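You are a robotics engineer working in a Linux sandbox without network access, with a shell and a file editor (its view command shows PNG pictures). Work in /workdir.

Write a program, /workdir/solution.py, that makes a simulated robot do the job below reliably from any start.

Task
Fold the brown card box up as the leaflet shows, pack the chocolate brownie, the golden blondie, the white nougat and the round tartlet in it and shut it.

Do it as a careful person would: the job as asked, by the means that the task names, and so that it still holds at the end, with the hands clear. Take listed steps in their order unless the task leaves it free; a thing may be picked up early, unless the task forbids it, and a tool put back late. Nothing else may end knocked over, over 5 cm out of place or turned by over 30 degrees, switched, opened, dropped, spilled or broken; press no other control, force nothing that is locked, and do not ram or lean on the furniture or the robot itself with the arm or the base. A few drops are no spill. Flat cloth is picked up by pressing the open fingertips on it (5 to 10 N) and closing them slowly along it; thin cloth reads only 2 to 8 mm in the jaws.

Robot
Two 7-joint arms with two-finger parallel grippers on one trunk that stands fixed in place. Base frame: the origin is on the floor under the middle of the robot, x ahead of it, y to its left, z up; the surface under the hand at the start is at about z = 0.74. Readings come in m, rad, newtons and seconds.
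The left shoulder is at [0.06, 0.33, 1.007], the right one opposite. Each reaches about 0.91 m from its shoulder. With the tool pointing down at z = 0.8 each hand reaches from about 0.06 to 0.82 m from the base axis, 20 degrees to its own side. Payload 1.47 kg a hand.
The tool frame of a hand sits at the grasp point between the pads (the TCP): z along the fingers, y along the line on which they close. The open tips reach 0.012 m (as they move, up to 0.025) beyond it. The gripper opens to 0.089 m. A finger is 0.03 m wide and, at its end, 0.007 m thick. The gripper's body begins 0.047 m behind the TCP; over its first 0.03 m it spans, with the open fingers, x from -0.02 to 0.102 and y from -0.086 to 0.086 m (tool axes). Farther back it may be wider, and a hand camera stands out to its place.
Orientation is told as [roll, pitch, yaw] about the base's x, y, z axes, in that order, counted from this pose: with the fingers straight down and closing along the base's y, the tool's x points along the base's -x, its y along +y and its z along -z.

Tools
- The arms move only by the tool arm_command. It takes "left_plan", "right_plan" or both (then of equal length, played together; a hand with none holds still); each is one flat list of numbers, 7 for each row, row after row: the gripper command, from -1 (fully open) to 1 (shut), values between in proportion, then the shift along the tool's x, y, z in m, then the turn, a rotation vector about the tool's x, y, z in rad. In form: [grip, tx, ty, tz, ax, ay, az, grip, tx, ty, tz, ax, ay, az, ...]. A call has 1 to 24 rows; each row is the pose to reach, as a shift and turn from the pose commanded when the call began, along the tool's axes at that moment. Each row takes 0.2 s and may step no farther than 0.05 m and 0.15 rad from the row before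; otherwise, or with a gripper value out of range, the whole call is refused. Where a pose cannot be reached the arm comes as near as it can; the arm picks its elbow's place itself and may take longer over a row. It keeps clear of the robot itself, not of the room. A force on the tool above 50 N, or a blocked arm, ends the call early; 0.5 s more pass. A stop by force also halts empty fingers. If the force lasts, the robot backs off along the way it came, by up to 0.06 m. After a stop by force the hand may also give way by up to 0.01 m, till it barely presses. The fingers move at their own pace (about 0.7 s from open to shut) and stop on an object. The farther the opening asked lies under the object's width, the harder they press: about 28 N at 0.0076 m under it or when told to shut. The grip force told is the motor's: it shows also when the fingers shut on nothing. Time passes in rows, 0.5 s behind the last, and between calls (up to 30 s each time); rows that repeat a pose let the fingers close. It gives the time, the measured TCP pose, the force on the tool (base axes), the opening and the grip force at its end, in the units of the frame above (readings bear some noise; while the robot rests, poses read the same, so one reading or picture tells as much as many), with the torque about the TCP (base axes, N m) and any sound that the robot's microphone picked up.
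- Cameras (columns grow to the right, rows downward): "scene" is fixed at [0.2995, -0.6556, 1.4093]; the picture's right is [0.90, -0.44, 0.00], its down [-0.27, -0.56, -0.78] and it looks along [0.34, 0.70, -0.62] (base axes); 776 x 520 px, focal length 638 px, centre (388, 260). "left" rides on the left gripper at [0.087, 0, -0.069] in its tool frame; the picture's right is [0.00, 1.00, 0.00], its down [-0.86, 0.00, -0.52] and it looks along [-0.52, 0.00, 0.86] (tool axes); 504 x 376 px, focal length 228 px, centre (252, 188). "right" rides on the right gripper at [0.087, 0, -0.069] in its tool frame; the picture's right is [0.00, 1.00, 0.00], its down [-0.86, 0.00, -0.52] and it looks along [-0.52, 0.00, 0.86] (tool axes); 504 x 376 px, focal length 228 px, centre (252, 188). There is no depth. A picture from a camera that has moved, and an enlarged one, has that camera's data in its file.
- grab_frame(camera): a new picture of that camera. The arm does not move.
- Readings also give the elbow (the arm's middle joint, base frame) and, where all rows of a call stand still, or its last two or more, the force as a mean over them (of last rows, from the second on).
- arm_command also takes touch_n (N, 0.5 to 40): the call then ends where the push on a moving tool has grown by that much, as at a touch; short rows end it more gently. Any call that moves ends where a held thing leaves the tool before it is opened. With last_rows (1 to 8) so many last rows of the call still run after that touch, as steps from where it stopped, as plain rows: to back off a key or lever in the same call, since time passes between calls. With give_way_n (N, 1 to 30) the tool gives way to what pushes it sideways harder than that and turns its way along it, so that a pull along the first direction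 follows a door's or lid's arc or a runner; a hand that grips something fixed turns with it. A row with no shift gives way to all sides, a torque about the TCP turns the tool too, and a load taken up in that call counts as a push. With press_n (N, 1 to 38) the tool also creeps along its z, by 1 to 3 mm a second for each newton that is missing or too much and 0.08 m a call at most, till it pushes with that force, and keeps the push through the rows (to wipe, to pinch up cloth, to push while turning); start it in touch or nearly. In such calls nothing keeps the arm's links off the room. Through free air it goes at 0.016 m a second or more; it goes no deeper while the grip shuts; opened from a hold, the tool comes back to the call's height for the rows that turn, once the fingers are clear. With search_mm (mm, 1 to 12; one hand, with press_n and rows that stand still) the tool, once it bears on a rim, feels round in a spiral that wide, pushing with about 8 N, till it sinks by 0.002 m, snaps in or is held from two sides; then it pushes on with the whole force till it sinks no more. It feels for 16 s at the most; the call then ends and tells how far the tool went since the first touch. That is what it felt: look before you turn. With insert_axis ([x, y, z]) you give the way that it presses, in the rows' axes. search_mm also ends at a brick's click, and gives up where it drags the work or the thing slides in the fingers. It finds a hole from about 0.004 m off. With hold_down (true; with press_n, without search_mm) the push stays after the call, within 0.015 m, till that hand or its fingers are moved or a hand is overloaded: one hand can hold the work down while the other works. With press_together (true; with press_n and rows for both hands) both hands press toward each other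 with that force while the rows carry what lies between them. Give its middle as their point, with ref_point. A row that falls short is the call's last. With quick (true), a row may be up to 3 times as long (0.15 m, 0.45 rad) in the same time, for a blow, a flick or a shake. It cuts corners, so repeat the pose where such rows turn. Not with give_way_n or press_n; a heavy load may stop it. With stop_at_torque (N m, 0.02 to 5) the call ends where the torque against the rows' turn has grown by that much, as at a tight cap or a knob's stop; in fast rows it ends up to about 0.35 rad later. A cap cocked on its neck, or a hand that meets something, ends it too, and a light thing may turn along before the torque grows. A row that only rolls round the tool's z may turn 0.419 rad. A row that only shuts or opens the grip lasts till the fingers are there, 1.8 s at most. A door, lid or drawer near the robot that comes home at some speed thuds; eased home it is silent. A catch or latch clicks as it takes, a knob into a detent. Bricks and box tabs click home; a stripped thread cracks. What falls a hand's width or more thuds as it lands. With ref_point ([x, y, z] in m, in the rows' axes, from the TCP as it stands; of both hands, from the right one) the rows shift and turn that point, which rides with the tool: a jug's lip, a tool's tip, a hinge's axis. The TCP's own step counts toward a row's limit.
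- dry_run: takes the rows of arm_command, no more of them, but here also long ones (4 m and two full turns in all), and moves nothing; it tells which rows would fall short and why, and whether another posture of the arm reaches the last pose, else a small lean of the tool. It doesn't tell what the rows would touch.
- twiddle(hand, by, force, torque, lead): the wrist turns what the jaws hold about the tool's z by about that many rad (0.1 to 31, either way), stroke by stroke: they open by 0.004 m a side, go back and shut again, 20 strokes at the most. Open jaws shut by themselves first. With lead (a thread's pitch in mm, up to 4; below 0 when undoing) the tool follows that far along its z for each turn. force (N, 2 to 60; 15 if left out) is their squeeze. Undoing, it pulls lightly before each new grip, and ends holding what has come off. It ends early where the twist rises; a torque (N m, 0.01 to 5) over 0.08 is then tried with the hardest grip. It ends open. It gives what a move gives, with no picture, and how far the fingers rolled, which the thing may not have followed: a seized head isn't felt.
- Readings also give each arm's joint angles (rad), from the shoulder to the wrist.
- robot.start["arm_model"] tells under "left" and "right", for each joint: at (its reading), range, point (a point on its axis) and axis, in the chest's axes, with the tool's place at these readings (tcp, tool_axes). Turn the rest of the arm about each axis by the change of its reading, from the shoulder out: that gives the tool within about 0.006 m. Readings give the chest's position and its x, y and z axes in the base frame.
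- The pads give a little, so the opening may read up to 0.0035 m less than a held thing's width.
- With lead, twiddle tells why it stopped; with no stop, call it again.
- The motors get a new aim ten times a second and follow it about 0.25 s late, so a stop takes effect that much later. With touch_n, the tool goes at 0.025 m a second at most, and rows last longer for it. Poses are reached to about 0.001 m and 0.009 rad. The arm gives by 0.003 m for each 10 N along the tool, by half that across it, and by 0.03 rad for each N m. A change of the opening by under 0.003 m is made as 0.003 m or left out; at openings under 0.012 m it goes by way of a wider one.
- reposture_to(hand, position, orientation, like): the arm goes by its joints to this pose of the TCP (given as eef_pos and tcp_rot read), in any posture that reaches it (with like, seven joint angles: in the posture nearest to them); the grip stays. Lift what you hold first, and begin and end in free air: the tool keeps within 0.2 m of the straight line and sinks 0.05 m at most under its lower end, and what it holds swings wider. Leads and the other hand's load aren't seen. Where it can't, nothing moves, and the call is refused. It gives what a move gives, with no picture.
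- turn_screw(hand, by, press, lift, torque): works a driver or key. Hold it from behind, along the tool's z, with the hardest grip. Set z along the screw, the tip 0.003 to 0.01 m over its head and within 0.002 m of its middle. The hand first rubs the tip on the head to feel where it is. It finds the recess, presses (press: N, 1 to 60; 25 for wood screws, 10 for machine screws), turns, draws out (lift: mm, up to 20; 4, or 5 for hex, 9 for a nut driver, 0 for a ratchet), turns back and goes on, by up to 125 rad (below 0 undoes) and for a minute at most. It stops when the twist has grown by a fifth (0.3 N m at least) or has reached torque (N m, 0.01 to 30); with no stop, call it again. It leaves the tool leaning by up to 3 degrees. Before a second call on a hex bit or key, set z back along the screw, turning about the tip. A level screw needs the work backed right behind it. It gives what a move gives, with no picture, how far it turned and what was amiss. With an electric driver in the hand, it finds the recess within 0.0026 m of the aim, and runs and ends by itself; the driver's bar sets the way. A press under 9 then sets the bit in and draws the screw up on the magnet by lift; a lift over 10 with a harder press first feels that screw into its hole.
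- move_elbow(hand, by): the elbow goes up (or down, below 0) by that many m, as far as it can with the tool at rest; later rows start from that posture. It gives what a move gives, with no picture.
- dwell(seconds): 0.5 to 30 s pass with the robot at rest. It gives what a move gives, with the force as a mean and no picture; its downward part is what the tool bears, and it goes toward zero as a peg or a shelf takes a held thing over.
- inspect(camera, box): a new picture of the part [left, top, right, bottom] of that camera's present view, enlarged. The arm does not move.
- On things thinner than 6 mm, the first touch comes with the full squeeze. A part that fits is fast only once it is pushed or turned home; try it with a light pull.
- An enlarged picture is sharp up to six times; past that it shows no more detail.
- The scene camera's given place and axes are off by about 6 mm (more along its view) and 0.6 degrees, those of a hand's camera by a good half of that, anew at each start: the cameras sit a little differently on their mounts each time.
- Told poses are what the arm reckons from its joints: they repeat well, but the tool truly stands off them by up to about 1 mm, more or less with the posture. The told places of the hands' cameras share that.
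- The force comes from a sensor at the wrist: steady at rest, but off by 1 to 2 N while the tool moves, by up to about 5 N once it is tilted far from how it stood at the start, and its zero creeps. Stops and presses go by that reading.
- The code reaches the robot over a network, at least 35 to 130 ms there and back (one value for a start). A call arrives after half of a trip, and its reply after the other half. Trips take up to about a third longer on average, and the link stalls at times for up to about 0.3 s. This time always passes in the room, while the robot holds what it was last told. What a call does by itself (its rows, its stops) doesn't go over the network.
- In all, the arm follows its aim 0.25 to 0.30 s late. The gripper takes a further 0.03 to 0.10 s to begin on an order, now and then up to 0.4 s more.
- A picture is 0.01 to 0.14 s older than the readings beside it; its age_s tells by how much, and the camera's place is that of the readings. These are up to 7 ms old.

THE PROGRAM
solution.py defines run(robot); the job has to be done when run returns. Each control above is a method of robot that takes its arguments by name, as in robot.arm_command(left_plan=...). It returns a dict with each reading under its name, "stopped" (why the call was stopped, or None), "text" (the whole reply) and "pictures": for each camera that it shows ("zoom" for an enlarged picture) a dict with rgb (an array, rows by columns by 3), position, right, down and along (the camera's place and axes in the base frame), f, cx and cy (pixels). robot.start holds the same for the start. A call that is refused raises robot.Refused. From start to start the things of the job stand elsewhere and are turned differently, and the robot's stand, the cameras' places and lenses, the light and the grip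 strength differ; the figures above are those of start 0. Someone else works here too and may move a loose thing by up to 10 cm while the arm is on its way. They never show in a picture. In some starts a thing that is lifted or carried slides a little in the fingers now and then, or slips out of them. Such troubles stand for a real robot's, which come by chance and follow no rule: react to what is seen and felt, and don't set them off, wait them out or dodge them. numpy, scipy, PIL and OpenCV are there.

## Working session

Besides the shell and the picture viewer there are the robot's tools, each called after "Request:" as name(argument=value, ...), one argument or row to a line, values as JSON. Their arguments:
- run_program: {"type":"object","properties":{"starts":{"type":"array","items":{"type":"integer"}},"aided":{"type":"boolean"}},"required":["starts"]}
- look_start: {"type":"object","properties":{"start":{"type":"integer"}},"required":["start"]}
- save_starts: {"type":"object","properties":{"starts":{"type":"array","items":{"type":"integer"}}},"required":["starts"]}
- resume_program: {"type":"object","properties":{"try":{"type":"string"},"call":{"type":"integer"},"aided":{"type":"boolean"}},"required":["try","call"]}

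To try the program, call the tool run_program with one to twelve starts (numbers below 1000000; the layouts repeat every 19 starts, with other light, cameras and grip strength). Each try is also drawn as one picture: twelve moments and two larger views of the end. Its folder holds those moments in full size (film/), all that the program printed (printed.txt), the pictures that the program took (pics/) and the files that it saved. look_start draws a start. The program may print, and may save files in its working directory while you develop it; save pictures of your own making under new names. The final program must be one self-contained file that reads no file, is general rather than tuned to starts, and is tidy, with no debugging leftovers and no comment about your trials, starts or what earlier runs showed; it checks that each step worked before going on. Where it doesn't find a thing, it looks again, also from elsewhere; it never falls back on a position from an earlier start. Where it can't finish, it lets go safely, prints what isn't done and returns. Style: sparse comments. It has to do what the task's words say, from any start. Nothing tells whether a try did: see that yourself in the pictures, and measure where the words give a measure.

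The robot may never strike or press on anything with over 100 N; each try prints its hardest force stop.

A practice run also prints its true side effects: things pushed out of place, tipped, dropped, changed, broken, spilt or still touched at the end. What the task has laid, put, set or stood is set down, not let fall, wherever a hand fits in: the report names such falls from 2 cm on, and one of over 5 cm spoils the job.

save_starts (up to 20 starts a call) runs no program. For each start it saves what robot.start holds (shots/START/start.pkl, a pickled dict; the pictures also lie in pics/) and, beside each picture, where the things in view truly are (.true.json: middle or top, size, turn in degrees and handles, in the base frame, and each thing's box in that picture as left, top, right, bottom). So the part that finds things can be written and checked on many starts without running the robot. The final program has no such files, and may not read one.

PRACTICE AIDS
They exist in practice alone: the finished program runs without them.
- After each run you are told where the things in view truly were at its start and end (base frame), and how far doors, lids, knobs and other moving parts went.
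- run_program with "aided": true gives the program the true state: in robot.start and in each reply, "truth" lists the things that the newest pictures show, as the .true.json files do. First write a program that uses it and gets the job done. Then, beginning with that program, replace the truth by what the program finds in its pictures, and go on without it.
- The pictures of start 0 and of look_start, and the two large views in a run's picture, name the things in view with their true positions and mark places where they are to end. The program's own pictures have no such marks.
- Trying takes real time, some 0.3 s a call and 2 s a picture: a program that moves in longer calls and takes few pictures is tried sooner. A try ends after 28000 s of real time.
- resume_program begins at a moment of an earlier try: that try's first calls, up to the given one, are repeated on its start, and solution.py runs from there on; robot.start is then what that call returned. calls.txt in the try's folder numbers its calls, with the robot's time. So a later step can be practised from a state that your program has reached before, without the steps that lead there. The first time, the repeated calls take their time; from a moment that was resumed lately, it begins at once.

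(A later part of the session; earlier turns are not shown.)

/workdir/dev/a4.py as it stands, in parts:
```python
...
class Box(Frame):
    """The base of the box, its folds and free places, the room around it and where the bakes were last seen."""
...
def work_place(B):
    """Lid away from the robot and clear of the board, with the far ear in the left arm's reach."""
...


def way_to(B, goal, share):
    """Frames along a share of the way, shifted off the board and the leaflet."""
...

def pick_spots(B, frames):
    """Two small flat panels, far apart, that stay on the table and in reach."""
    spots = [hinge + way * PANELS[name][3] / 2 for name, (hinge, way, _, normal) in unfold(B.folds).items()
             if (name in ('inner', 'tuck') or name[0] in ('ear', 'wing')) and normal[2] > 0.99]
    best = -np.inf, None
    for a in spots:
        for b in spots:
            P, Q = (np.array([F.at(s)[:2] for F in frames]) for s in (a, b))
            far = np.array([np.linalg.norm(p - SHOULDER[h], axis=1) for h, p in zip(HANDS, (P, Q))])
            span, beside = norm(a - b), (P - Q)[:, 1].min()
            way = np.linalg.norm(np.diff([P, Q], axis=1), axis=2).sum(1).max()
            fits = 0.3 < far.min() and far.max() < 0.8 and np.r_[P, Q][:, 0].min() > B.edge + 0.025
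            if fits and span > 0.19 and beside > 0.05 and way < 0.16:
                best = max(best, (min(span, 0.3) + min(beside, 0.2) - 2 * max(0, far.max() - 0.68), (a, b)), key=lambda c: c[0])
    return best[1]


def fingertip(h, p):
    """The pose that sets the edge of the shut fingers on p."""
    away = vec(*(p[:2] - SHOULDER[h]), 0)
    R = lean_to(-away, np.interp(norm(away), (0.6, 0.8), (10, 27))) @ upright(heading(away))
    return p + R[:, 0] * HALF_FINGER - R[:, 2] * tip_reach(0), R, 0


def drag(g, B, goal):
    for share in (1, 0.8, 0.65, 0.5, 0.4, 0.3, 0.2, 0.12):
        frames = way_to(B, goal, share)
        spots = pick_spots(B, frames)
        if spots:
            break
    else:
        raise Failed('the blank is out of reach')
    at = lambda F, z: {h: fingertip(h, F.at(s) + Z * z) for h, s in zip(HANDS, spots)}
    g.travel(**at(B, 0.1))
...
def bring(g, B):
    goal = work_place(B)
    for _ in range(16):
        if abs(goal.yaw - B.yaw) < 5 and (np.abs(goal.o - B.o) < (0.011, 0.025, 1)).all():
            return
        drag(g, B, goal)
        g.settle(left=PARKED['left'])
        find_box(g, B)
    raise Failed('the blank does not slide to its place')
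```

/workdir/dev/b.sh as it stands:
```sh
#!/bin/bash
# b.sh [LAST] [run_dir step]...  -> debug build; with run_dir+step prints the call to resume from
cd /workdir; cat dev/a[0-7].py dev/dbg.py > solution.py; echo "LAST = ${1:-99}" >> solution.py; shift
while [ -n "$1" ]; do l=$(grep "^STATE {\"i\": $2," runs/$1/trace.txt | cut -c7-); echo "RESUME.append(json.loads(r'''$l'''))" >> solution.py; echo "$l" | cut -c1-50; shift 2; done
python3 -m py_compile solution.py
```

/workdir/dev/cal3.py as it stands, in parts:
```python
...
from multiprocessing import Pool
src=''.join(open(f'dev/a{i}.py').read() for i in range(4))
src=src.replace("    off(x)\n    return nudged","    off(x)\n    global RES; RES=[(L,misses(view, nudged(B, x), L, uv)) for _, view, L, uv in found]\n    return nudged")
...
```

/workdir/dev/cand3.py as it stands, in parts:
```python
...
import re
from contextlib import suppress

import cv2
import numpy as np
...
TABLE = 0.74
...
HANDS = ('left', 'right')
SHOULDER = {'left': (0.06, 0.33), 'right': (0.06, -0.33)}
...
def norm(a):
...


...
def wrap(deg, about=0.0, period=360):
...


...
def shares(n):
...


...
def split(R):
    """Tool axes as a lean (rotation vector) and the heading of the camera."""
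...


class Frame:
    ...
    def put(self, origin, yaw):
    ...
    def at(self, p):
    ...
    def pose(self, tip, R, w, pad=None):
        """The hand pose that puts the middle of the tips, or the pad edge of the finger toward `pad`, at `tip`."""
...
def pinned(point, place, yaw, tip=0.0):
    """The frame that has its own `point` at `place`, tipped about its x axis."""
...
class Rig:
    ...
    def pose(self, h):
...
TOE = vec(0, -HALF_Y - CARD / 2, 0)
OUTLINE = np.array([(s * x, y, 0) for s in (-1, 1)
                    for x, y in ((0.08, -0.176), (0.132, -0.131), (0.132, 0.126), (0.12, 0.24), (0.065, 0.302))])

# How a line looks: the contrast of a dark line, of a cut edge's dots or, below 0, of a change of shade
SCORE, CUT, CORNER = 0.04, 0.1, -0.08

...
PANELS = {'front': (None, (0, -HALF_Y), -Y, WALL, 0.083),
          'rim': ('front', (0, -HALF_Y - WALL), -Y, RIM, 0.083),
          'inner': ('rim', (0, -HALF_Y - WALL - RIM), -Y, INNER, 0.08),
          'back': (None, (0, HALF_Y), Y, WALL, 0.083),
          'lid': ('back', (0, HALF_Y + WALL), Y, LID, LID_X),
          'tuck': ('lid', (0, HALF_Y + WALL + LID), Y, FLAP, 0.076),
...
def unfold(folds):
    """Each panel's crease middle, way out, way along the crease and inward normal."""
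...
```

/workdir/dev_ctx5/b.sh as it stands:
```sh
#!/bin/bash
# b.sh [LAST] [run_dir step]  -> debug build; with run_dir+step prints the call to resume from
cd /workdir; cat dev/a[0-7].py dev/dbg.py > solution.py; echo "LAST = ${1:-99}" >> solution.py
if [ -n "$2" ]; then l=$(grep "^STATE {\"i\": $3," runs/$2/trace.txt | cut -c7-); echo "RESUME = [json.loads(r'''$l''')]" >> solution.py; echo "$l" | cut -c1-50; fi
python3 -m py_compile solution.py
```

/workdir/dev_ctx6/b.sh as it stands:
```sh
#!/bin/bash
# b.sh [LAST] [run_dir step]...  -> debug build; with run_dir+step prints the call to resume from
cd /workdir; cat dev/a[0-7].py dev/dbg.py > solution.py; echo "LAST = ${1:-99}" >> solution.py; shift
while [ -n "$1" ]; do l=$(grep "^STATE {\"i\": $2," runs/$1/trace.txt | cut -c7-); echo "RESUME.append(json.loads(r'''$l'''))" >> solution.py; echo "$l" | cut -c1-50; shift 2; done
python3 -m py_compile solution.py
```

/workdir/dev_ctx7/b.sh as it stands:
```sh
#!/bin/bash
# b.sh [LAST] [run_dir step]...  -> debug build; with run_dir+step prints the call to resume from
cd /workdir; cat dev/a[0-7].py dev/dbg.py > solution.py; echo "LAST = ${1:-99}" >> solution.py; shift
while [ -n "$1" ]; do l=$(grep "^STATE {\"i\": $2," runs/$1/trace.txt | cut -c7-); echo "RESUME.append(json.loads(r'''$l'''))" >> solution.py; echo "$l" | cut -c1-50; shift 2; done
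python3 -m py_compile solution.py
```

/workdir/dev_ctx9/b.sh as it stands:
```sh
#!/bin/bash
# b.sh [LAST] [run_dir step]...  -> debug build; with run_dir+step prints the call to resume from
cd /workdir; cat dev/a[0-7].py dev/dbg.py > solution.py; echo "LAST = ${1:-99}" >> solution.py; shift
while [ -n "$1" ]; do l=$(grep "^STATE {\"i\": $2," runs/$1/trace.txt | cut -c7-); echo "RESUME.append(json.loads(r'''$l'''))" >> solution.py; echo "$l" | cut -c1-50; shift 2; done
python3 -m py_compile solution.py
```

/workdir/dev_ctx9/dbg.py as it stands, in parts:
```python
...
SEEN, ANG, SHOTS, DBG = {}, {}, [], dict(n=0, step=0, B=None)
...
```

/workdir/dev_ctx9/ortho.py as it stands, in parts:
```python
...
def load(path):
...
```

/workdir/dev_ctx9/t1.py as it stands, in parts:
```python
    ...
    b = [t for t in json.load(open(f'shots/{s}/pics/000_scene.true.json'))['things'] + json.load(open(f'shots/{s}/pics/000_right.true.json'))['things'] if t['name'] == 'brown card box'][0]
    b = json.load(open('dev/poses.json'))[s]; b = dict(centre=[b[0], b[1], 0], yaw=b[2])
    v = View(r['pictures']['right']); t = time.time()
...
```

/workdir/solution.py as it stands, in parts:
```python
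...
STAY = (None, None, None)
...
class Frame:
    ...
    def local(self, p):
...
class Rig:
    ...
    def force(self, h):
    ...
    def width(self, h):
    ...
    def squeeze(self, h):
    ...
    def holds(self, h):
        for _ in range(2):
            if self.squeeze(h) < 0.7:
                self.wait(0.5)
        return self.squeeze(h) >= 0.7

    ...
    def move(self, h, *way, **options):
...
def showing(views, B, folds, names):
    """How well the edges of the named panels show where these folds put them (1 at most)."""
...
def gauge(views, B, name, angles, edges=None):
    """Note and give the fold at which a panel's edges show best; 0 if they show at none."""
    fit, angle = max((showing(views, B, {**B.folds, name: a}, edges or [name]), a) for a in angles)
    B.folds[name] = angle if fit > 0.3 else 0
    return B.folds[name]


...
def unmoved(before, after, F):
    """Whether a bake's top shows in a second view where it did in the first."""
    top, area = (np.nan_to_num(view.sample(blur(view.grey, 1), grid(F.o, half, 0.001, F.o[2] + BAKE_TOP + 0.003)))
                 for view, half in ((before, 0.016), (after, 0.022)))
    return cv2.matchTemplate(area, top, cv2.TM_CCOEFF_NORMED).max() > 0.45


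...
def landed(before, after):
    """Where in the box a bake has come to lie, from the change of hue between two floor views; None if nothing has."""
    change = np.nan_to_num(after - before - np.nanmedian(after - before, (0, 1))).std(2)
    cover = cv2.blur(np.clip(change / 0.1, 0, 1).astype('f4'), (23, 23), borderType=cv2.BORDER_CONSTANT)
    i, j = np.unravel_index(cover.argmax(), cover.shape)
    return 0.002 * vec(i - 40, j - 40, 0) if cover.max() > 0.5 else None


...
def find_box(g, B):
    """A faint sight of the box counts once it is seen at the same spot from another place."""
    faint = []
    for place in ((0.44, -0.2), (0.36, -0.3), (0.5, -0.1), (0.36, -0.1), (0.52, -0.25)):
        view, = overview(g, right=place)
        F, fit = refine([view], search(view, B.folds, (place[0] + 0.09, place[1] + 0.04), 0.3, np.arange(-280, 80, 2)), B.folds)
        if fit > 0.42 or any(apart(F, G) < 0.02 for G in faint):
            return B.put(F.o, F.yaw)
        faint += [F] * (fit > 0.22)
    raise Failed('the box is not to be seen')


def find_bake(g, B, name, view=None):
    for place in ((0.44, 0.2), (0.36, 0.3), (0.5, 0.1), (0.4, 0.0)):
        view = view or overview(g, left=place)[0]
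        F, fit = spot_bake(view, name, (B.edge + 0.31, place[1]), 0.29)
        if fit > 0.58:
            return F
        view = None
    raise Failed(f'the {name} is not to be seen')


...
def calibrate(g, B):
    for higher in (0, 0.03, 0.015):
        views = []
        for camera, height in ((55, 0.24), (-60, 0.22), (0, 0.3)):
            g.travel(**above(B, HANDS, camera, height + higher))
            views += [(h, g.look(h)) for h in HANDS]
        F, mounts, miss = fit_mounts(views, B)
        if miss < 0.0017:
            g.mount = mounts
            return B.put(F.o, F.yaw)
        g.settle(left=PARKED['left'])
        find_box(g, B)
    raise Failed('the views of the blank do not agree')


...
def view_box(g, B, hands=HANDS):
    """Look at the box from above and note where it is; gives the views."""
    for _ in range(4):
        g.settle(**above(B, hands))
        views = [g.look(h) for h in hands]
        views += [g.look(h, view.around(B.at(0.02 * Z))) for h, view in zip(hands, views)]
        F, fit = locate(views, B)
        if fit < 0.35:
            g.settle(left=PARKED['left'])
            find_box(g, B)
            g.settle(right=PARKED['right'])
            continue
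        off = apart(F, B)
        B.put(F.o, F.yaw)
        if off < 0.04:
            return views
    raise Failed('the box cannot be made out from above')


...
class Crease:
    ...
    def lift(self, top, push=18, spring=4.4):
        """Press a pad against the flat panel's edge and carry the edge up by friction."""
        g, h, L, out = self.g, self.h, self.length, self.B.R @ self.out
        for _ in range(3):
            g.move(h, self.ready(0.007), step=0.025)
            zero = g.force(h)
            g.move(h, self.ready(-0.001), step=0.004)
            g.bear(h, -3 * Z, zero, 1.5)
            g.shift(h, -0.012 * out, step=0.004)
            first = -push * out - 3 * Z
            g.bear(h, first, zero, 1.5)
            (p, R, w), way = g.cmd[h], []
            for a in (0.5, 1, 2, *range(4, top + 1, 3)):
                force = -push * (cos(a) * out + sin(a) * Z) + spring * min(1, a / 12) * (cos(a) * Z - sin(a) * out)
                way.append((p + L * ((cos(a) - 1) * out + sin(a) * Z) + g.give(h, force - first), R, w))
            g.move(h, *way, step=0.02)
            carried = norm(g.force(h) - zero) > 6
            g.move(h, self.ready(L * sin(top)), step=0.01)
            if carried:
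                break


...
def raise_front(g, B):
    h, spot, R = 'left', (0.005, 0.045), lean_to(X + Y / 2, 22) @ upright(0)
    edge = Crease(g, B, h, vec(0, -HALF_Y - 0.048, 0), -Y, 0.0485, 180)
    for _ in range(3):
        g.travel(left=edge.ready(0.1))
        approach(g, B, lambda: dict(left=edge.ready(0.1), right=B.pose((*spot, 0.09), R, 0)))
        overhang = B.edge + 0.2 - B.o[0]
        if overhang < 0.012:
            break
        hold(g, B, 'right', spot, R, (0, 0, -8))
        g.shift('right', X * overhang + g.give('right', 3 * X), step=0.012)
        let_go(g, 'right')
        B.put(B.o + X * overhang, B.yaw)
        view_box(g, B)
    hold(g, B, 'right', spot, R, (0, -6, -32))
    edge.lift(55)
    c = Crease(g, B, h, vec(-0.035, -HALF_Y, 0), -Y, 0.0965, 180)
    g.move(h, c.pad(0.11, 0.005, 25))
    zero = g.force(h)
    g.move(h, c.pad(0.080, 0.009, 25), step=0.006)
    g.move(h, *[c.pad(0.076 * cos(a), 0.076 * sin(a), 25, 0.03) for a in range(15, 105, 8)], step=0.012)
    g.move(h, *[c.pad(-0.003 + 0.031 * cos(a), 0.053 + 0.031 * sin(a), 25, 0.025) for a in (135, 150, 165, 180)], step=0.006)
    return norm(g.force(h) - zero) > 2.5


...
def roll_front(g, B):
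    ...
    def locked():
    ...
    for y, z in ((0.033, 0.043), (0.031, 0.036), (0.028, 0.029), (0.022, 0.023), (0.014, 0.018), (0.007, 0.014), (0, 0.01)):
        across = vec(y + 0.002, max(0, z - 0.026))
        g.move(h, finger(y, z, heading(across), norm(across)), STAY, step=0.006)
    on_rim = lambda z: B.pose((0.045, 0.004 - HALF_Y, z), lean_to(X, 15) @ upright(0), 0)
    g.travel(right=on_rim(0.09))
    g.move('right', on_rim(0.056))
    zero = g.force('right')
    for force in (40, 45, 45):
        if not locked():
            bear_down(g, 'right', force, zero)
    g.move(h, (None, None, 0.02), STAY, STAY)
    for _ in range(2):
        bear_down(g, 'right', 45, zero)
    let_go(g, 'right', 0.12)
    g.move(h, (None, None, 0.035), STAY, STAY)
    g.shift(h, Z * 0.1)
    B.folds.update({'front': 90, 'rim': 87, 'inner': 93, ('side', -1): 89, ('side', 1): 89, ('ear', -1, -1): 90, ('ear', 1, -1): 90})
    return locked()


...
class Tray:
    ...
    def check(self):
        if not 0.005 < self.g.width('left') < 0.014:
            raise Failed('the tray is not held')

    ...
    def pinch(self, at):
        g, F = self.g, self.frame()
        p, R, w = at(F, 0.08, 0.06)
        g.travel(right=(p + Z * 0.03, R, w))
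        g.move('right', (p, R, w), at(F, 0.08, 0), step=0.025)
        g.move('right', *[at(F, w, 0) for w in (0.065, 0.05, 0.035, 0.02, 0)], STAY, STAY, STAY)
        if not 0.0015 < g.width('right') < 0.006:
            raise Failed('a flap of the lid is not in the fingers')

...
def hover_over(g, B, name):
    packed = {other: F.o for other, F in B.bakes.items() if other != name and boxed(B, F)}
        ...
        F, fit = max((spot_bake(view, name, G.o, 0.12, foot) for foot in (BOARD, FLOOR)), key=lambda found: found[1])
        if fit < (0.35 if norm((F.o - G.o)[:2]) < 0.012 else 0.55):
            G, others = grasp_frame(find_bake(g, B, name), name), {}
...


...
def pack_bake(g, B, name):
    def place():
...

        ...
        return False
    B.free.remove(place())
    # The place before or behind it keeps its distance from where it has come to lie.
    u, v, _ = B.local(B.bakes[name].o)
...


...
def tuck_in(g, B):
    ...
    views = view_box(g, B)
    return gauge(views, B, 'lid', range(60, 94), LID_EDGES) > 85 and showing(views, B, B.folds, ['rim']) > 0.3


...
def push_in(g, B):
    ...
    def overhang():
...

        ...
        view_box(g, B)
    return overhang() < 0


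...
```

```bash
cd /workdir; cp dev/cand3.py solution.py; cp dev/a4.py dev/old/a4_pre_creep.py; cp dev/a0.py dev/old/a0_pre_creep.py; grep -n "OUTLINE" dev/a[0-7].py | cut -c1-150; python3 - <<'E'
p='dev/a1.py' if 'OUTLINE = ' in open('dev/a1.py').read() else 'dev/a0.py'
s=open(p).read()
old=s[s.index('OUTLINE = '):s.index('\n# How a line looks')]
new='''HALF_OUTLINE = [(0.08, -0.176), (0.083, -0.129), (0.132, -0.129), (0.132, 0.126), (0.09, 0.128), (0.12, 0.165), (0.12, 0.24),
                (0.08, 0.265), (0.065, 0.302)]
OUTLINE = np.array([(s * x, y, 0) for s in (-1, 1) for x, y in HALF_OUTLINE[::s]])
'''
open(p,'w').write(s.replace(old,new))
p='dev/a0.py'; s=open(p).read()
if 'permutations' not in s: open(p,'w').write(s.replace('from contextlib import suppress\n','from contextlib import suppress\nfrom itertools import permutations\n'))
p='dev/a4.py'; s=open(p).read()
old=s[s.index('def pick_spots'):s.index('def fingertip')]
new='''def creep_room(spot, creep):
    """Where to set a fingertip that will creep over the card, and how near it then comes to the card's edge."""
    start = spot - creep * min(0.5, 0.007 / max(norm(creep), 1e-6))
    edge = OUTLINE[:, :2].astype('f4')
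    return start, min(cv2.pointPolygonTest(edge, (start + creep * t)[:2].tolist(), True) for t in shares(8))


def pick_spots(B, frames):
    """Two small flat panels, far apart, that stay on the table and in reach; the blank lags in a turn, least if held by its ears."""
    panels = [(hinge + way * PANELS[name][3] / 2, 0.06 if name[0] == 'ear' else 0.12)
              for name, (hinge, way, _, normal) in unfold(B.folds).items()
              if (name in ('inner', 'tuck') or name[0] in ('ear', 'wing')) and normal[2] > 0.99]
    best, turn = (-np.inf, None), math.radians(frames[-1].yaw - frames[0].yaw)
    for (a, lag_a), (b, lag_b) in permutations(panels, 2):
        P, Q = (np.array([F.at(s)[:2] for F in frames]) for s in (a, b))
        far = np.array([np.linalg.norm(p - SHOULDER[h], axis=1) for h, p in zip(HANDS, (P, Q))])
        span, beside = norm(a - b), (P - Q)[:, 1].min()
        way = np.linalg.norm(np.diff([P, Q], axis=1), axis=2).sum(1).max()
        fits = 0.3 < far.min() and far.max() < 0.8 and np.r_[P, Q][:, 0].min() > B.edge + 0.025
        across = np.cross(Z, a - b) / span * turn
        spots, room = zip(creep_room(a, across * lag_a), creep_room(b, -across * lag_b))
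        if fits and span > 0.19 and beside > 0.05 and way < 0.16 and min(room) > 0.006:
            merit = min(span, 0.3) + min(beside, 0.2) - 2 * max(0, far.max() - 0.68) - lag_a - lag_b
            best = max(best, (merit, spots), key=lambda c: c[0])
    return best[1]


'''
s=s.replace(old,new).replace('(1, 0.8, 0.65, 0.5, 0.4, 0.3, 0.2, 0.12)','(1, 0.8, 0.65, 0.5, 0.4, 0.3, 0.24, 0.18, 0.12, 0.07)').replace('''    for _ in range(16):
        if abs(goal.yaw''','''    for _ in range(24):
        if abs(goal.yaw''')
open(p,'w').write(s)
E
cat > dev/dragsim.py <<'E'
import json,glob,sys,numpy as np
exec(''.join(open(f'dev/a{i}.py').read() for i in range(5)))
P=json.load(open('dev/poses.json')); room={}
for f in sorted(glob.glob('runs/0[5-9]*_start*/trace.txt')):
    for l in open(f):
        if l.startswith('STATE {"i": 1,'):
            r=json.loads(l[6:]).get('room')
            if r and len(r)==3: room[int(f.split('_start')[1].split('/')[0])%19]=r
def name(s):
    return ('inner' if s[1]<-0.135 else 'tuck' if s[1]>0.27 else ('wing' if s[1]>0.15 else 'eb' if s[1]>0 else 'ef')+'LR'[int(s[0]>0)])
def sim(pose,r,rng,log=None):
    B=Box(); B.put((*pose[:2],TABLE),wrap(pose[2],-100)); B.edge,B.far,B.side=r; goal=work_place(B)
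    for n in range(24):
        if abs(goal.yaw-B.yaw)<5 and (np.abs(goal.o-B.o)<(0.011,0.025,1)).all(): return n
        for share in (1,0.8,0.65,0.5,0.4,0.3,0.24,0.18,0.12,0.07):
            fr=way_to(B,goal,share); sp=pick_spots(B,fr)
            if sp: break
        else: return -1
        ears=sum(name(s)[0]=='e' for s in sp); k=(0.45,0.62,0.78)[ears]*(0.7 if norm(sp[0]-sp[1])<0.23 else 1)+rng.normal()*0.05
        if log is not None: log.append(f'{name(sp[0])}+{name(sp[1])}:{fr[-1].yaw-B.yaw:.0f}')
        m=(sp[0]+sp[1])/2; F=pinned(m,fr[-1].at(m)+rng.normal(size=3)*0.003*(1,1,0)[0]*np.array([1,1,0]),B.yaw+k*(fr[-1].yaw-B.yaw)); B.put((*F.o[:2],TABLE),F.yaw)
    return 99
rng=np.random.default_rng(0)
for i,p in enumerate(P):
    log=[]; print(i,sim(p,room[i],rng,log),*log)
res=[]
for i,p in enumerate(P):
    for k in range(6): res.append(sim(np.array(p)+rng.normal(size=3)*(0.025,0.025,12),room[i],rng))
print(np.unique(res,return_counts=True))
res=[sim((rng.uniform(0.43,0.62),rng.uniform(-0.28,-0.06),rng.uniform(-280,80)),room[int(rng.integers(19))],rng) for k in range(80)]
print(np.unique(res,return_counts=True))
E
time python3 dev/dragsim.py
```

```text
dev/a1.py:9:OUTLINE = np.array([(s * x, y, 0) for s in (-1, 1)
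dev/a4.py:136:        over = F.at(OUTLINE).max(0) - (max(B.far, goal.o[0] + 0.32) - 0.01, B.side - 0.01, np.inf)
0 1 efL+ebR:-1
1 6 inner+tuck:31 efL+wingR:36 efL+wingR:45 efL+wingR:37 efL+ebR:25 efL+ebR:6
2 1 efL+ebR:-10
3 3 efL+wingR:38 efL+ebR:24 efL+ebR:6
4 3 efL+wingR:38 efL+wingR:41 efL+ebR:22
5 4 efL+wingR:42 efL+wingR:46 efL+ebR:30 efL+ebR:6
6 6 efR+ebL:27 efL+wingR:37 efL+wingR:35 efL+wingR:38 efL+ebR:27 efL+ebR:7
7 4 inner+wingR:32 efL+ebR:33 efL+ebR:32 efL+ebR:13
8 4 wingL+efR:-37 wingL+efR:-35 wingL+efR:-46 efL+ebR:-16
9 4 efL+tuck:24 efL+wingR:33 efL+wingR:36 efL+ebR:20
10 4 efL+ebR:30 efL+ebR:29 ebL+ebR:15 ebL+ebR:7
11 1 efL+ebR:17
12 1 efL+ebR:2
13 2 ebL+efR:-19 efL+ebR:-13
14 1 efL+ebR:12
15 3 efL+ebR:32 efL+ebR:25 efL+ebR:6
16 3 efL+wingR:31 efL+ebR:33 efL+ebR:18
17 1 efL+ebR:24
18 2 ebL+ebR:-22 efL+ebR:-10
(array([1, 2, 3, 4, 5, 6]), array([31, 19, 20, 23, 15,  6]))
(array([-1,  1,  2,  3,  4,  5,  6,  7,  8]), array([ 8, 10,  9, 12, 12, 10,  8,  6,  5]))
real	0m30.136s
user	0m29.965s
sys	0m0.165s
```

```bash
cd /workdir; python3 - <<'E'
s=open('dev/dragsim.py').read()
s=s[:s.index('rng=np.random.default_rng(0)')]
exec(s)
new=pick_spots
src=open('dev/old/a4_pre_creep.py').read(); exec(src[src.index('def pick_spots'):src.index('def fingertip')]); old=pick_spots
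rng=np.random.default_rng(1); n=0
while n<90:
    p=(rng.uniform(0.42,0.63),rng.uniform(-0.28,-0.05),rng.uniform(-280,80)); r=room[int(rng.integers(19))]
    O=Frame((*p[:2],0),p[2]).at(OUTLINE)
    if O[:,0].min()<r[0]-0.02 or O[:,0].max()>r[1]+0.02 or O[:,1].max()>r[2]+0.05: continue
    n+=1; pick_spots=new; log=[]; a=sim(p,r,rng,log)
    if a<0 or a>9:
        pick_spots=old; print(np.round(p,2),np.round(r,2),a,sim(p,r,rng),log)
E
```

```text
(no output)
```

```bash
cd /workdir; cat > dev/margins.py <<'E'
s=open('solution.py').read()
R=[("if fit > 0.42 or any(","if M('find_box', fit) > 0.42 or any("),
("        if fit > 0.58:\n","        if M('find_'+name.split()[1], fit) > 0.58:\n"),
("if miss < 0.0017","if M('cal_miss', miss * 1000) < 1.7"),
("        if fit < 0.35:\n            g.settle","        if M('locate', fit) < 0.35:\n            g.settle"),
("angle if fit > 0.3 else 0","M('ang_' + str(name if isinstance(name, str) else name[0]) + str(DBG['step'] > 2), angle) if M('gauge_' + str(name if isinstance(name, str) else name[0]), fit) > 0.3 else 0"),
("return norm(g.force(h) - zero) > 2.5","return M('front_force', norm(g.force(h) - zero)) > 2.5"),
("carried = norm(g.force(h) - zero) > 6","carried = M('carried', norm(g.force(h) - zero)) > 6"),
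("0.005 < self.g.width('left') < 0.014","5 < M('tray_w', 1000 * self.g.width('left')) < 14"),
("0.0015 < g.width('right') < 0.006","1.5 < M('flap_w', 1000 * g.width('right')) < 6"),
("if fit < (0.35 if","if M('hover_'+name.split()[1], fit) < (0.35 if"),
("return cv2.matchTemplate(area, top, cv2.TM_CCOEFF_NORMED).max() > 0.45","return M('unmoved', cv2.matchTemplate(area, top, cv2.TM_CCOEFF_NORMED).max()) > 0.45"),
("return self.squeeze(h) >= 0.7","return M('squeeze', self.squeeze(h)) >= 0.7"),
("if cover.max() > 0.5 else","if M('landed', cover.max()) > 0.5 else"),
("showing(views, B, B.folds, ['rim']) > 0.3","M('rim', showing(views, B, B.folds, ['rim'])) > 0.3"),
("    B.free.remove(place())\n","    M('place_off', 1000 * norm(B.local(B.bakes[name].o)[:2] - place())); B.free.remove(place())\n"),
("        if not locked():\n            bear_down","        if not M('locked_before_%d' % force, locked()):\n            bear_down"),
("    g.move(h, (None, None, 0.02), STAY, STAY)\n","    M('locked_mid', locked()); g.move(h, (None, None, 0.02), STAY, STAY)\n"),
("    return overhang() < 0\n","    return M('overhang', 1000 * overhang()) < 0\n"),
]
for a,b in R:
    assert s.count(a)==1,(a,s.count(a)); s=s.replace(a,b)
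s+='''
def M(name, v):
    print('   M', name, '%.3f' % v, file=TRACE); return v
'''
open('solution.py','w').write(s)
E
cat > dev/msum.py <<'E'
import sys,glob,collections,numpy as np
V=collections.defaultdict(list)
for r in sys.argv[1:]:
    for f in glob.glob(f'runs/{r}_start*/trace.txt'):
        for l in open(f):
            if l.startswith('   M '): _,k,v=l.split(); V[k].append((float(v),f.split('_start')[1].split('/')[0]))
for k,v in sorted(V.items()):
    v.sort(); print(f'{k:18} n={len(v):4} low',' '.join(f'{a:g}@{s}' for a,s in v[:4]),' med %g high'%v[len(v)//2][0],' '.join(f'{a:g}@{s}' for a,s in v[-2:]))
E
sed -i '$d' dev/x5.py; dev/b.sh && cat dev/x5.py >> solution.py && python3 dev/margins.py && python3 -m py_compile solution.py && echo ok; python3 -c "print([(n,n%19) for n in range(190,210)])"
```

```text
ok
[(190, 0), (191, 1), (192, 2), (193, 3), (194, 4), (195, 5), (196, 6), (197, 7), (198, 8), (199, 9), (200, 10), (201, 11), (202, 12), (203, 13), (204, 14), (205, 15), (206, 16), (207, 17), (208, 18), (209, 0)]
```

Request:
run_program(
  starts=[191,194,195,196,197,198,199,206,11,200,193,205],
  aided=true,
)

```text
start 191: the program ran to its end; ended at 827 s after 467 calls; force stops 0; side effects: none; picture: runs/088_start191/film.png
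truly, at the start (base frame, m): brown card box middle [0.587, -0.208, 0.741], turned 154.0 degrees; chocolate brownie middle [0.429, 0.156, 0.76], turned -23.0 degrees; brown card box inside top [0.586, -0.209, 0.743], turned 154.0 degrees; golden blondie middle [0.509, 0.116, 0.76], turned -33.0 degrees; white nougat middle [0.47, 0.237, 0.76], turned -30.0 degrees; round tartlet middle [0.55, 0.196, 0.76], turned -27.0 degrees; brown card box right side middle [0.489, -0.16, 0.741], turned to 0.0 degrees (shut 90.0, open 0.0); brown card box right back ear middle [0.446, -0.248, 0.741], turned to 0.0 degrees (shut 90.0, open 0.0); square board middle [0.49, 0.176, 0.745], turned -27.0 degrees; brown card box right front ear middle [0.534, -0.068, 0.741], turned to -0.0 degrees (shut 90.0, open 0.0); brown card box back wall middle [0.543, -0.297, 0.741], turned to -0.0 degrees (shut 90.0, open 0.0); brown card box right lid wing middle [0.412, -0.34, 0.741], turned to 0.0 degrees (shut 90.0, open 0.0); brown card box front wall middle [0.631, -0.119, 0.741], turned to -0.0 degrees (shut 90.0, open 0.0); brown card box lid middle [0.502, -0.381, 0.741], turned to 0.0 degrees (shut 90.0, open 0.0); brown card box wall top middle [0.642, -0.096, 0.741], turned to -0.0 degrees (shut 90.0, open 0.0); brown card box inner wall middle [0.654, -0.073, 0.741], turned to 0.0 degrees (shut 90.0, open 0.0)
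truly, at the end (base frame, m): brown card box inside top [0.474, -0.167, 0.743], turned -105.0 degrees; square board middle [0.49, 0.176, 0.745], turned -27.0 degrees; brown card box right side middle [0.45, -0.251, 0.764], turned to 89.7 degrees (shut 90.0, open 0.0); brown card box right lid wing middle [0.454, -0.248, 0.766], turned to 87.6 degrees (shut 90.0, open 0.0); brown card box right back ear middle [0.525, -0.244, 0.764], turned to 94.5 degrees (shut 90.0, open 0.0); brown card box right front ear middle [0.386, -0.204, 0.764], turned to 89.6 degrees (shut 90.0, open 0.0); brown card box lid middle [0.477, -0.168, 0.783], turned to 92.4 degrees (shut 90.0, open 0.0); brown card box left side middle [0.494, -0.083, 0.764], turned to 89.6 degrees (shut 90.0, open 0.0); brown card box left lid wing middle [0.496, -0.088, 0.766], turned to 87.6 degrees (shut 90.0, open 0.0); brown card box wall top middle [0.401, -0.148, 0.787], turned to 89.0 degrees (shut 90.0, open 0.0); brown card box back wall middle [0.546, -0.186, 0.764], turned to 90.3 degrees (shut 90.0, open 0.0); brown card box inner wall middle [0.405, -0.149, 0.764], turned to 90.1 degrees (shut 90.0, open 0.0); brown card box lid flap middle [0.408, -0.15, 0.762], turned to 87.9 degrees (shut 90.0, open 0.0); brown card box front wall middle [0.398, -0.147, 0.764], turned to 89.3 degrees (shut 90.0, open 0.0)
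truly, parts that move: brown card box right side turns from 90 (shut) to 0 (open) degrees: 0 at the start, 0 to 141.5 on the way, 89.7 at the end; brown card box right back ear turns from 90 (shut) to 0 (open) degrees: 0 at the start, -14.7 to 161.1 on the way, 94.5 at the end; brown card box right front ear turns from 90 (shut) to 0 (open) degrees: -0 at the start, -14.7 to 148.7 on the way, 89.6 at the end; brown card box back wall turns from 90 (shut) to 0 (open) degrees: -0 at the start, -2.1 to 90.7 on the way, 90.3 at the end; brown card box right lid wing turns from 90 (shut) to 0 (open) degrees: 0 at the start, 0 to 98.9 on the way, 87.6 at the end; brown card box front wall turns from 90 (shut) to 0 (open) degrees: -0 at the start, -0.1 to 91.7 on the way, 89.3 at the end; brown card box lid turns from 90 (shut) to 0 (open) degrees: 0 at the start, -2.1 to 92.4 on the way, 92.4 at the end; brown card box wall top turns from 90 (shut) to 0 (open) degrees: -0 at the start, -0 to 93.8 on the way, 89 at the end
t=827 bw=90 fw=89 iw=90 lbe=94 lfe=90 llw=88 ls=90 lid=92 lf=88 rbe=94 rfe=90 rlw=88 rs=90 wt=89 [35, 35, 13] [-34, 34, 13] [34, -24, 13] [-35, -28, 13]

start 194: the program ran to its end; ended at 799 s after 460 calls; force stops 0; side effects: none; picture: runs/088_start194/film.png
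truly, at the start (base frame, m): brown card box middle [0.55, -0.148, 0.741], turned -176.0 degrees; chocolate brownie middle [0.401, 0.298, 0.76], turned -36.0 degrees; brown card box inside top [0.55, -0.15, 0.743], turned -176.0 degrees; golden blondie middle [0.47, 0.24, 0.76], turned -46.0 degrees; white nougat middle [0.459, 0.367, 0.76], turned -43.0 degrees; round tartlet middle [0.528, 0.309, 0.76], turned -40.0 degrees; brown card box right side middle [0.441, -0.155, 0.741], turned to 0.0 degrees (shut 90.0, open 0.0); brown card box right front ear middle [0.435, -0.054, 0.741], turned to -0.0 degrees (shut 90.0, open 0.0); square board middle [0.465, 0.304, 0.745], turned -40.0 degrees; brown card box front wall middle [0.544, -0.049, 0.741], turned to -0.0 degrees (shut 90.0, open 0.0); brown card box right back ear middle [0.448, -0.254, 0.741], turned to 0.0 degrees (shut 90.0, open 0.0); brown card box wall top middle [0.542, -0.023, 0.741], turned to -0.0 degrees (shut 90.0, open 0.0); brown card box inner wall middle [0.54, 0.002, 0.741], turned to 0.0 degrees (shut 90.0, open 0.0); brown card box back wall middle [0.556, -0.247, 0.741], turned to -0.0 degrees (shut 90.0, open 0.0); brown card box left side middle [0.659, -0.141, 0.741], turned to 0.0 degrees (shut 90.0, open 0.0); brown card box right lid wing middle [0.464, -0.35, 0.741], turned to 0.0 degrees (shut 90.0, open 0.0)
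truly, at the end (base frame, m): brown card box inside top [0.473, -0.163, 0.743], turned -104.0 degrees; square board middle [0.465, 0.304, 0.745], turned -40.0 degrees; brown card box right side middle [0.451, -0.247, 0.764], turned to 89.6 degrees (shut 90.0, open 0.0); brown card box right lid wing middle [0.455, -0.244, 0.766], turned to 87.6 degrees (shut 90.0, open 0.0); brown card box right back ear middle [0.526, -0.24, 0.764], turned to 94.1 degrees (shut 90.0, open 0.0); brown card box right front ear middle [0.387, -0.202, 0.764], turned to 89.6 degrees (shut 90.0, open 0.0); brown card box left side middle [0.493, -0.079, 0.764], turned to 89.6 degrees (shut 90.0, open 0.0); brown card box lid middle [0.477, -0.164, 0.783], turned to 92.6 degrees (shut 90.0, open 0.0); brown card box left lid wing middle [0.494, -0.083, 0.766], turned to 87.6 degrees (shut 90.0, open 0.0); brown card box wall top middle [0.4, -0.145, 0.787], turned to 89.4 degrees (shut 90.0, open 0.0); brown card box back wall middle [0.546, -0.181, 0.764], turned to 90.1 degrees (shut 90.0, open 0.0); brown card box inner wall middle [0.404, -0.146, 0.764], turned to 89.7 degrees (shut 90.0, open 0.0); brown card box lid flap middle [0.407, -0.147, 0.762], turned to 87.6 degrees (shut 90.0, open 0.0); brown card box front wall middle [0.397, -0.145, 0.764], turned to 89.3 degrees (shut 90.0, open 0.0); yellow prep bowl middle [0.646, -0.763, 0.764], turned 90.0 degrees
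truly, parts that move: brown card box right side turns from 90 (shut) to 0 (open) degrees: 0 at the start, 0 to 142.8 on the way, 89.6 at the end; brown card box right front ear turns from 90 (shut) to 0 (open) degrees: -0 at the start, -18.8 to 148.5 on the way, 89.6 at the end; brown card box front wall turns from 90 (shut) to 0 (open) degrees: -0 at the start, -0.1 to 91.7 on the way, 89.3 at the end; brown card box right back ear turns from 90 (shut) to 0 (open) degrees: 0 at the start, -18.8 to 161.1 on the way, 94.1 at the end; brown card box wall top turns from 90 (shut) to 0 (open) degrees: -0 at the start, -0 to 93.7 on the way, 89.4 at the end; brown card box inner wall turns from 90 (shut) to 0 (open) degrees: 0 at the start, 0 to 125 on the way, 89.7 at the end; brown card box back wall turns from 90 (shut) to 0 (open) degrees: -0 at the start, -2.1 to 90.7 on the way, 90.1 at the end; brown card box left side turns from 90 (shut) to 0 (open) degrees: 0 at the start, 0 to 138.7 on the way, 89.6 at the end
t=799 bw=90 fw=89 iw=90 lbe=94 lfe=90 llw=88 ls=90 lid=93 lf=88 rbe=94 rfe=90 rlw=88 rs=90 wt=89 [37, 34, 13] [-33, 37, 13] [34, -21, 13] [-33, -27, 13]

start 195: the program ran to its end; ended at 825 s after 473 calls; force stops 0; side effects: none; picture: runs/088_start195/film.png
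truly, at the start (base frame, m): brown card box middle [0.587, -0.105, 0.741], turned 179.0 degrees; chocolate brownie middle [0.61, 0.195, 0.76], turned 34.0 degrees; brown card box inside top [0.587, -0.107, 0.743], turned 179.0 degrees; golden blondie middle [0.688, 0.24, 0.76], turned 24.0 degrees; white nougat middle [0.565, 0.273, 0.76], turned 27.0 degrees; round tartlet middle [0.642, 0.318, 0.76], turned 30.0 degrees; brown card box right side middle [0.477, -0.104, 0.741], turned to 0.0 degrees (shut 90.0, open 0.0); brown card box right front ear middle [0.479, -0.003, 0.741], turned to -0.0 degrees (shut 90.0, open 0.0); brown card box right back ear middle [0.477, -0.203, 0.741], turned to 0.0 degrees (shut 90.0, open 0.0); brown card box front wall middle [0.588, -0.006, 0.741], turned to -0.0 degrees (shut 90.0, open 0.0); brown card box wall top middle [0.588, 0.02, 0.741], turned to -0.0 degrees (shut 90.0, open 0.0); brown card box back wall middle [0.586, -0.205, 0.741], turned to -0.0 degrees (shut 90.0, open 0.0); brown card box inner wall middle [0.588, 0.045, 0.741], turned to 0.0 degrees (shut 90.0, open 0.0); brown card box right lid wing middle [0.485, -0.301, 0.741], turned to 0.0 degrees (shut 90.0, open 0.0); brown card box left side middle [0.696, -0.107, 0.741], turned to 0.0 degrees (shut 90.0, open 0.0); brown card box left front ear middle [0.697, -0.005, 0.741], turned to -0.0 degrees (shut 90.0, open 0.0)
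truly, at the end (base frame, m): brown card box inside top [0.517, -0.174, 0.743], turned -104.0 degrees; brown card box right side middle [0.495, -0.258, 0.764], turned to 89.6 degrees (shut 90.0, open 0.0); square board middle [0.626, 0.257, 0.745], turned 30.0 degrees; brown card box right lid wing middle [0.499, -0.255, 0.766], turned to 87.6 degrees (shut 90.0, open 0.0); brown card box right front ear middle [0.43, -0.213, 0.764], turned to 89.6 degrees (shut 90.0, open 0.0); brown card box right back ear middle [0.57, -0.251, 0.764], turned to 93.7 degrees (shut 90.0, open 0.0); brown card box lid middle [0.521, -0.175, 0.783], turned to 93.1 degrees (shut 90.0, open 0.0); brown card box wall top middle [0.444, -0.156, 0.787], turned to 89.4 degrees (shut 90.0, open 0.0); brown card box inner wall middle [0.448, -0.157, 0.764], turned to 89.7 degrees (shut 90.0, open 0.0); brown card box front wall middle [0.441, -0.155, 0.764], turned to 89.4 degrees (shut 90.0, open 0.0); brown card box lid flap middle [0.452, -0.158, 0.762], turned to 87.0 degrees (shut 90.0, open 0.0); brown card box left side middle [0.537, -0.09, 0.764], turned to 89.6 degrees (shut 90.0, open 0.0); brown card box left lid wing middle [0.539, -0.095, 0.766], turned to 87.6 degrees (shut 90.0, open 0.0); brown card box back wall middle [0.59, -0.193, 0.764], turned to 89.6 degrees (shut 90.0, open 0.0)
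truly, parts that move: brown card box right side turns from 90 (shut) to 0 (open) degrees: 0 at the start, 0 to 140.3 on the way, 89.6 at the end; brown card box right front ear turns from 90 (shut) to 0 (open) degrees: -0 at the start, -12.3 to 149 on the way, 89.6 at the end; brown card box right back ear turns from 90 (shut) to 0 (open) degrees: 0 at the start, -12.3 to 160.5 on the way, 93.7 at the end; brown card box front wall turns from 90 (shut) to 0 (open) degrees: -0 at the start, -0.1 to 91.6 on the way, 89.4 at the end; brown card box wall top turns from 90 (shut) to 0 (open) degrees: -0 at the start, -0 to 93.8 on the way, 89.4 at the end; brown card box back wall turns from 90 (shut) to 0 (open) degrees: -0 at the start, -2.1 to 90.7 on the way, 89.6 at the end; brown card box inner wall turns from 90 (shut) to 0 (open) degrees: 0 at the start, 0 to 124.5 on the way, 89.7 at the end; brown card box right lid wing turns from 90 (shut) to 0 (open) degrees: 0 at the start, 0 to 93.9 on the way, 87.6 at the end
t=825 bw=90 fw=89 iw=90 lbe=94 lfe=90 llw=88 ls=90 lid=93 lf=87 rbe=94 rfe=90 rlw=88 rs=90 wt=89 [34, 37, 13] [-34, 36, 13] [35, -21, 13] [-33, -29, 13]

start 196: the program ran to its end; ended at 879 s after 510 calls; force stops 0; side effects: none; picture: runs/088_start196/film.png
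truly, at the start (base frame, m): brown card box middle [0.559, -0.205, 0.741], turned 149.0 degrees; chocolate brownie middle [0.738, 0.231, 0.76], turned 142.0 degrees; brown card box inside top [0.558, -0.206, 0.743], turned 149.0 degrees; golden blondie middle [0.672, 0.292, 0.76], turned 132.0 degrees; white nougat middle [0.678, 0.165, 0.76], turned 135.0 degrees; round tartlet middle [0.611, 0.225, 0.76], turned 138.0 degrees; brown card box right side middle [0.465, -0.149, 0.741], turned to 0.0 degrees (shut 90.0, open 0.0); brown card box right back ear middle [0.415, -0.233, 0.741], turned to 0.0 degrees (shut 90.0, open 0.0); brown card box right front ear middle [0.518, -0.061, 0.741], turned to -0.0 degrees (shut 90.0, open 0.0); brown card box back wall middle [0.508, -0.29, 0.741], turned to -0.0 degrees (shut 90.0, open 0.0); brown card box right lid wing middle [0.373, -0.322, 0.741], turned to 0.0 degrees (shut 90.0, open 0.0); brown card box front wall middle [0.61, -0.12, 0.741], turned to -0.0 degrees (shut 90.0, open 0.0); brown card box wall top middle [0.623, -0.097, 0.741], turned to -0.0 degrees (shut 90.0, open 0.0); brown card box lid middle [0.46, -0.371, 0.741], turned to -0.0 degrees (shut 90.0, open 0.0); brown card box inner wall middle [0.637, -0.076, 0.741], turned to 0.0 degrees (shut 90.0, open 0.0); brown card box left side middle [0.653, -0.261, 0.741], turned to 0.0 degrees (shut 90.0, open 0.0)
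truly, at the end (base frame, m): brown card box inside top [0.51, -0.177, 0.743], turned -105.0 degrees; brown card box right side middle [0.486, -0.26, 0.764], turned to 89.7 degrees (shut 90.0, open 0.0); brown card box right lid wing middle [0.491, -0.257, 0.766], turned to 87.6 degrees (shut 90.0, open 0.0); brown card box right front ear middle [0.423, -0.214, 0.764], turned to 89.6 degrees (shut 90.0, open 0.0); brown card box right back ear middle [0.562, -0.254, 0.764], turned to 93.9 degrees (shut 90.0, open 0.0); square board middle [0.675, 0.228, 0.745], turned 138.0 degrees; brown card box lid middle [0.514, -0.178, 0.783], turned to 93.5 degrees (shut 90.0, open 0.0); brown card box wall top middle [0.437, -0.158, 0.787], turned to 89.2 degrees (shut 90.0, open 0.0); brown card box inner wall middle [0.441, -0.159, 0.764], turned to 89.9 degrees (shut 90.0, open 0.0); brown card box lid flap middle [0.445, -0.16, 0.762], turned to 86.5 degrees (shut 90.0, open 0.0); brown card box front wall middle [0.434, -0.157, 0.764], turned to 89.4 degrees (shut 90.0, open 0.0); brown card box left side middle [0.531, -0.093, 0.764], turned to 89.7 degrees (shut 90.0, open 0.0); brown card box back wall middle [0.583, -0.196, 0.764], turned to 89.1 degrees (shut 90.0, open 0.0); brown card box left lid wing middle [0.533, -0.098, 0.766], turned to 87.6 degrees (shut 90.0, open 0.0)
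truly, parts that move: brown card box right side turns from 90 (shut) to 0 (open) degrees: 0 at the start, 0 to 140.4 on the way, 89.7 at the end; brown card box right back ear turns from 90 (shut) to 0 (open) degrees: 0 at the start, -12.5 to 161 on the way, 93.9 at the end; brown card box right front ear turns from 90 (shut) to 0 (open) degrees: -0 at the start, -12.5 to 147.4 on the way, 89.6 at the end; brown card box back wall turns from 90 (shut) to 0 (open) degrees: -0 at the start, -2.1 to 90.7 on the way, 89.1 at the end; brown card box right lid wing turns from 90 (shut) to 0 (open) degrees: 0 at the start, 0 to 98.1 on the way, 87.6 at the end; brown card box front wall turns from 90 (shut) to 0 (open) degrees: -0 at the start, -0.1 to 91.7 on the way, 89.4 at the end; brown card box wall top turns from 90 (shut) to 0 (open) degrees: -0 at the start, -0 to 93.7 on the way, 89.2 at the end; brown card box lid turns from 90 (shut) to 0 (open) degrees: -0 at the start, -2.3 to 93.5 on the way, 93.5 at the end
t=879 bw=89 fw=89 iw=90 lbe=94 lfe=90 llw=88 ls=90 lid=94 lf=86 rbe=94 rfe=90 rlw=88 rs=90 wt=89 [33, 35, 13] [-36, -2, 13] [34, -23, 13] [-36, -66, 13]

start 197: the program ran to its end; ended at 785 s after 468 calls; force stops 0; side effects: none; picture: runs/088_start197/film.png
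truly, at the start (base frame, m): brown card box middle [0.46, -0.278, 0.741], turned 177.0 degrees; chocolate brownie middle [0.597, 0.132, 0.76], turned 130.0 degrees; brown card box inside top [0.46, -0.279, 0.743], turned 177.0 degrees; golden blondie middle [0.544, 0.205, 0.76], turned 120.0 degrees; white nougat middle [0.525, 0.079, 0.76], turned 123.0 degrees; round tartlet middle [0.472, 0.152, 0.76], turned 126.0 degrees; brown card box front wall middle [0.466, -0.179, 0.741], turned to -0.0 degrees (shut 90.0, open 0.0); brown card box wall top middle [0.468, -0.153, 0.741], turned to -0.0 degrees (shut 90.0, open 0.0); brown card box inner wall middle [0.469, -0.127, 0.741], turned to 0.0 degrees (shut 90.0, open 0.0); brown card box right front ear middle [0.357, -0.17, 0.741], turned to -0.0 degrees (shut 90.0, open 0.0); brown card box right side middle [0.351, -0.271, 0.741], turned to 0.0 degrees (shut 90.0, open 0.0); brown card box left front ear middle [0.575, -0.183, 0.741], turned to -0.0 degrees (shut 90.0, open 0.0); square board middle [0.534, 0.142, 0.745], turned 126.0 degrees; brown card box left side middle [0.569, -0.284, 0.741], turned to 0.0 degrees (shut 90.0, open 0.0); brown card box back wall middle [0.454, -0.377, 0.741], turned to -0.0 degrees (shut 90.0, open 0.0); brown card box right back ear middle [0.345, -0.37, 0.741], turned to 0.0 degrees (shut 90.0, open 0.0)
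truly, at the end (base frame, m): brown card box middle [0.471, -0.163, 0.741], turned -106.0 degrees; brown card box inside top [0.472, -0.164, 0.743], turned -106.0 degrees; square board middle [0.534, 0.142, 0.745], turned 126.0 degrees; brown card box right side middle [0.448, -0.247, 0.764], turned to 89.7 degrees (shut 90.0, open 0.0); brown card box right lid wing middle [0.452, -0.244, 0.766], turned to 87.6 degrees (shut 90.0, open 0.0); brown card box right back ear middle [0.523, -0.241, 0.764], turned to 95.6 degrees (shut 90.0, open 0.0); brown card box right front ear middle [0.385, -0.2, 0.764], turned to 89.6 degrees (shut 90.0, open 0.0); brown card box left side middle [0.494, -0.08, 0.764], turned to 89.7 degrees (shut 90.0, open 0.0); brown card box lid middle [0.476, -0.165, 0.783], turned to 92.8 degrees (shut 90.0, open 0.0); brown card box left lid wing middle [0.496, -0.085, 0.766], turned to 87.6 degrees (shut 90.0, open 0.0); brown card box wall top middle [0.4, -0.144, 0.787], turned to 89.5 degrees (shut 90.0, open 0.0); brown card box back wall middle [0.545, -0.184, 0.764], turned to 89.9 degrees (shut 90.0, open 0.0); brown card box inner wall middle [0.404, -0.145, 0.764], turned to 89.6 degrees (shut 90.0, open 0.0); brown card box lid flap middle [0.407, -0.146, 0.762], turned to 87.4 degrees (shut 90.0, open 0.0); brown card box front wall middle [0.397, -0.143, 0.764], turned to 89.3 degrees (shut 90.0, open 0.0)
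truly, parts that move: brown card box front wall turns from 90 (shut) to 0 (open) degrees: -0 at the start, -0.1 to 91.6 on the way, 89.3 at the end; brown card box wall top turns from 90 (shut) to 0 (open) degrees: -0 at the start, -0.1 to 93.8 on the way, 89.5 at the end; brown card box inner wall turns from 90 (shut) to 0 (open) degrees: 0 at the start, 0 to 124.1 on the way, 89.6 at the end; brown card box right front ear turns from 90 (shut) to 0 (open) degrees: -0 at the start, -16.4 to 147.7 on the way, 89.6 at the end; brown card box right side turns from 90 (shut) to 0 (open) degrees: 0 at the start, 0 to 141.9 on the way, 89.7 at the end; brown card box left front ear turns from 90 (shut) to 0 (open) degrees: -0 at the start, -7 to 150 on the way, 89.6 at the end; brown card box left side turns from 90 (shut) to 0 (open) degrees: 0 at the start, 0 to 137.8 on the way, 89.7 at the end; brown card box back wall turns from 90 (shut) to 0 (open) degrees: -0 at the start, -2.1 to 90.7 on the way, 89.9 at the end
t=784 bw=90 fw=89 iw=90 lbe=95 lfe=90 llw=88 ls=90 lid=93 lf=87 rbe=96 rfe=90 rlw=88 rs=90 wt=90 [33, 36, 13] [-36, 35, 13] [33, -20, 13] [-35, -26, 13]

start 198: the program ran to its end; ended at 776 s after 469 calls; force stops 0; side effects: none; picture: runs/088_start198/film.png
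truly, at the start (base frame, m): brown card box middle [0.484, -0.279, 0.741], turned -8.0 degrees; chocolate brownie middle [0.554, 0.122, 0.76], turned 57.0 degrees; brown card box inside top [0.484, -0.277, 0.743], turned -8.0 degrees; golden blondie middle [0.609, 0.193, 0.76], turned 47.0 degrees; white nougat middle [0.483, 0.176, 0.76], turned 50.0 degrees; round tartlet middle [0.537, 0.248, 0.76], turned 53.0 degrees; brown card box left back ear middle [0.389, -0.166, 0.741], turned to 0.0 degrees (shut 90.0, open 0.0); brown card box back wall middle [0.497, -0.18, 0.741], turned to -0.0 degrees (shut 90.0, open 0.0); brown card box left lid wing middle [0.412, -0.071, 0.741], turned to 0.0 degrees (shut 90.0, open 0.0); brown card box lid middle [0.51, -0.087, 0.741], turned to 0.0 degrees (shut 90.0, open 0.0); brown card box left side middle [0.376, -0.264, 0.741], turned to 0.0 degrees (shut 90.0, open 0.0); square board middle [0.546, 0.185, 0.745], turned 53.0 degrees; brown card box right back ear middle [0.605, -0.195, 0.741], turned to 0.0 degrees (shut 90.0, open 0.0); brown card box lid flap middle [0.522, 0.002, 0.741], turned to 0.0 degrees (shut 90.0, open 0.0); brown card box right lid wing middle [0.608, -0.097, 0.741], turned to 0.0 degrees (shut 90.0, open 0.0); brown card box right side middle [0.592, -0.293, 0.741], turned to 0.0 degrees (shut 90.0, open 0.0)
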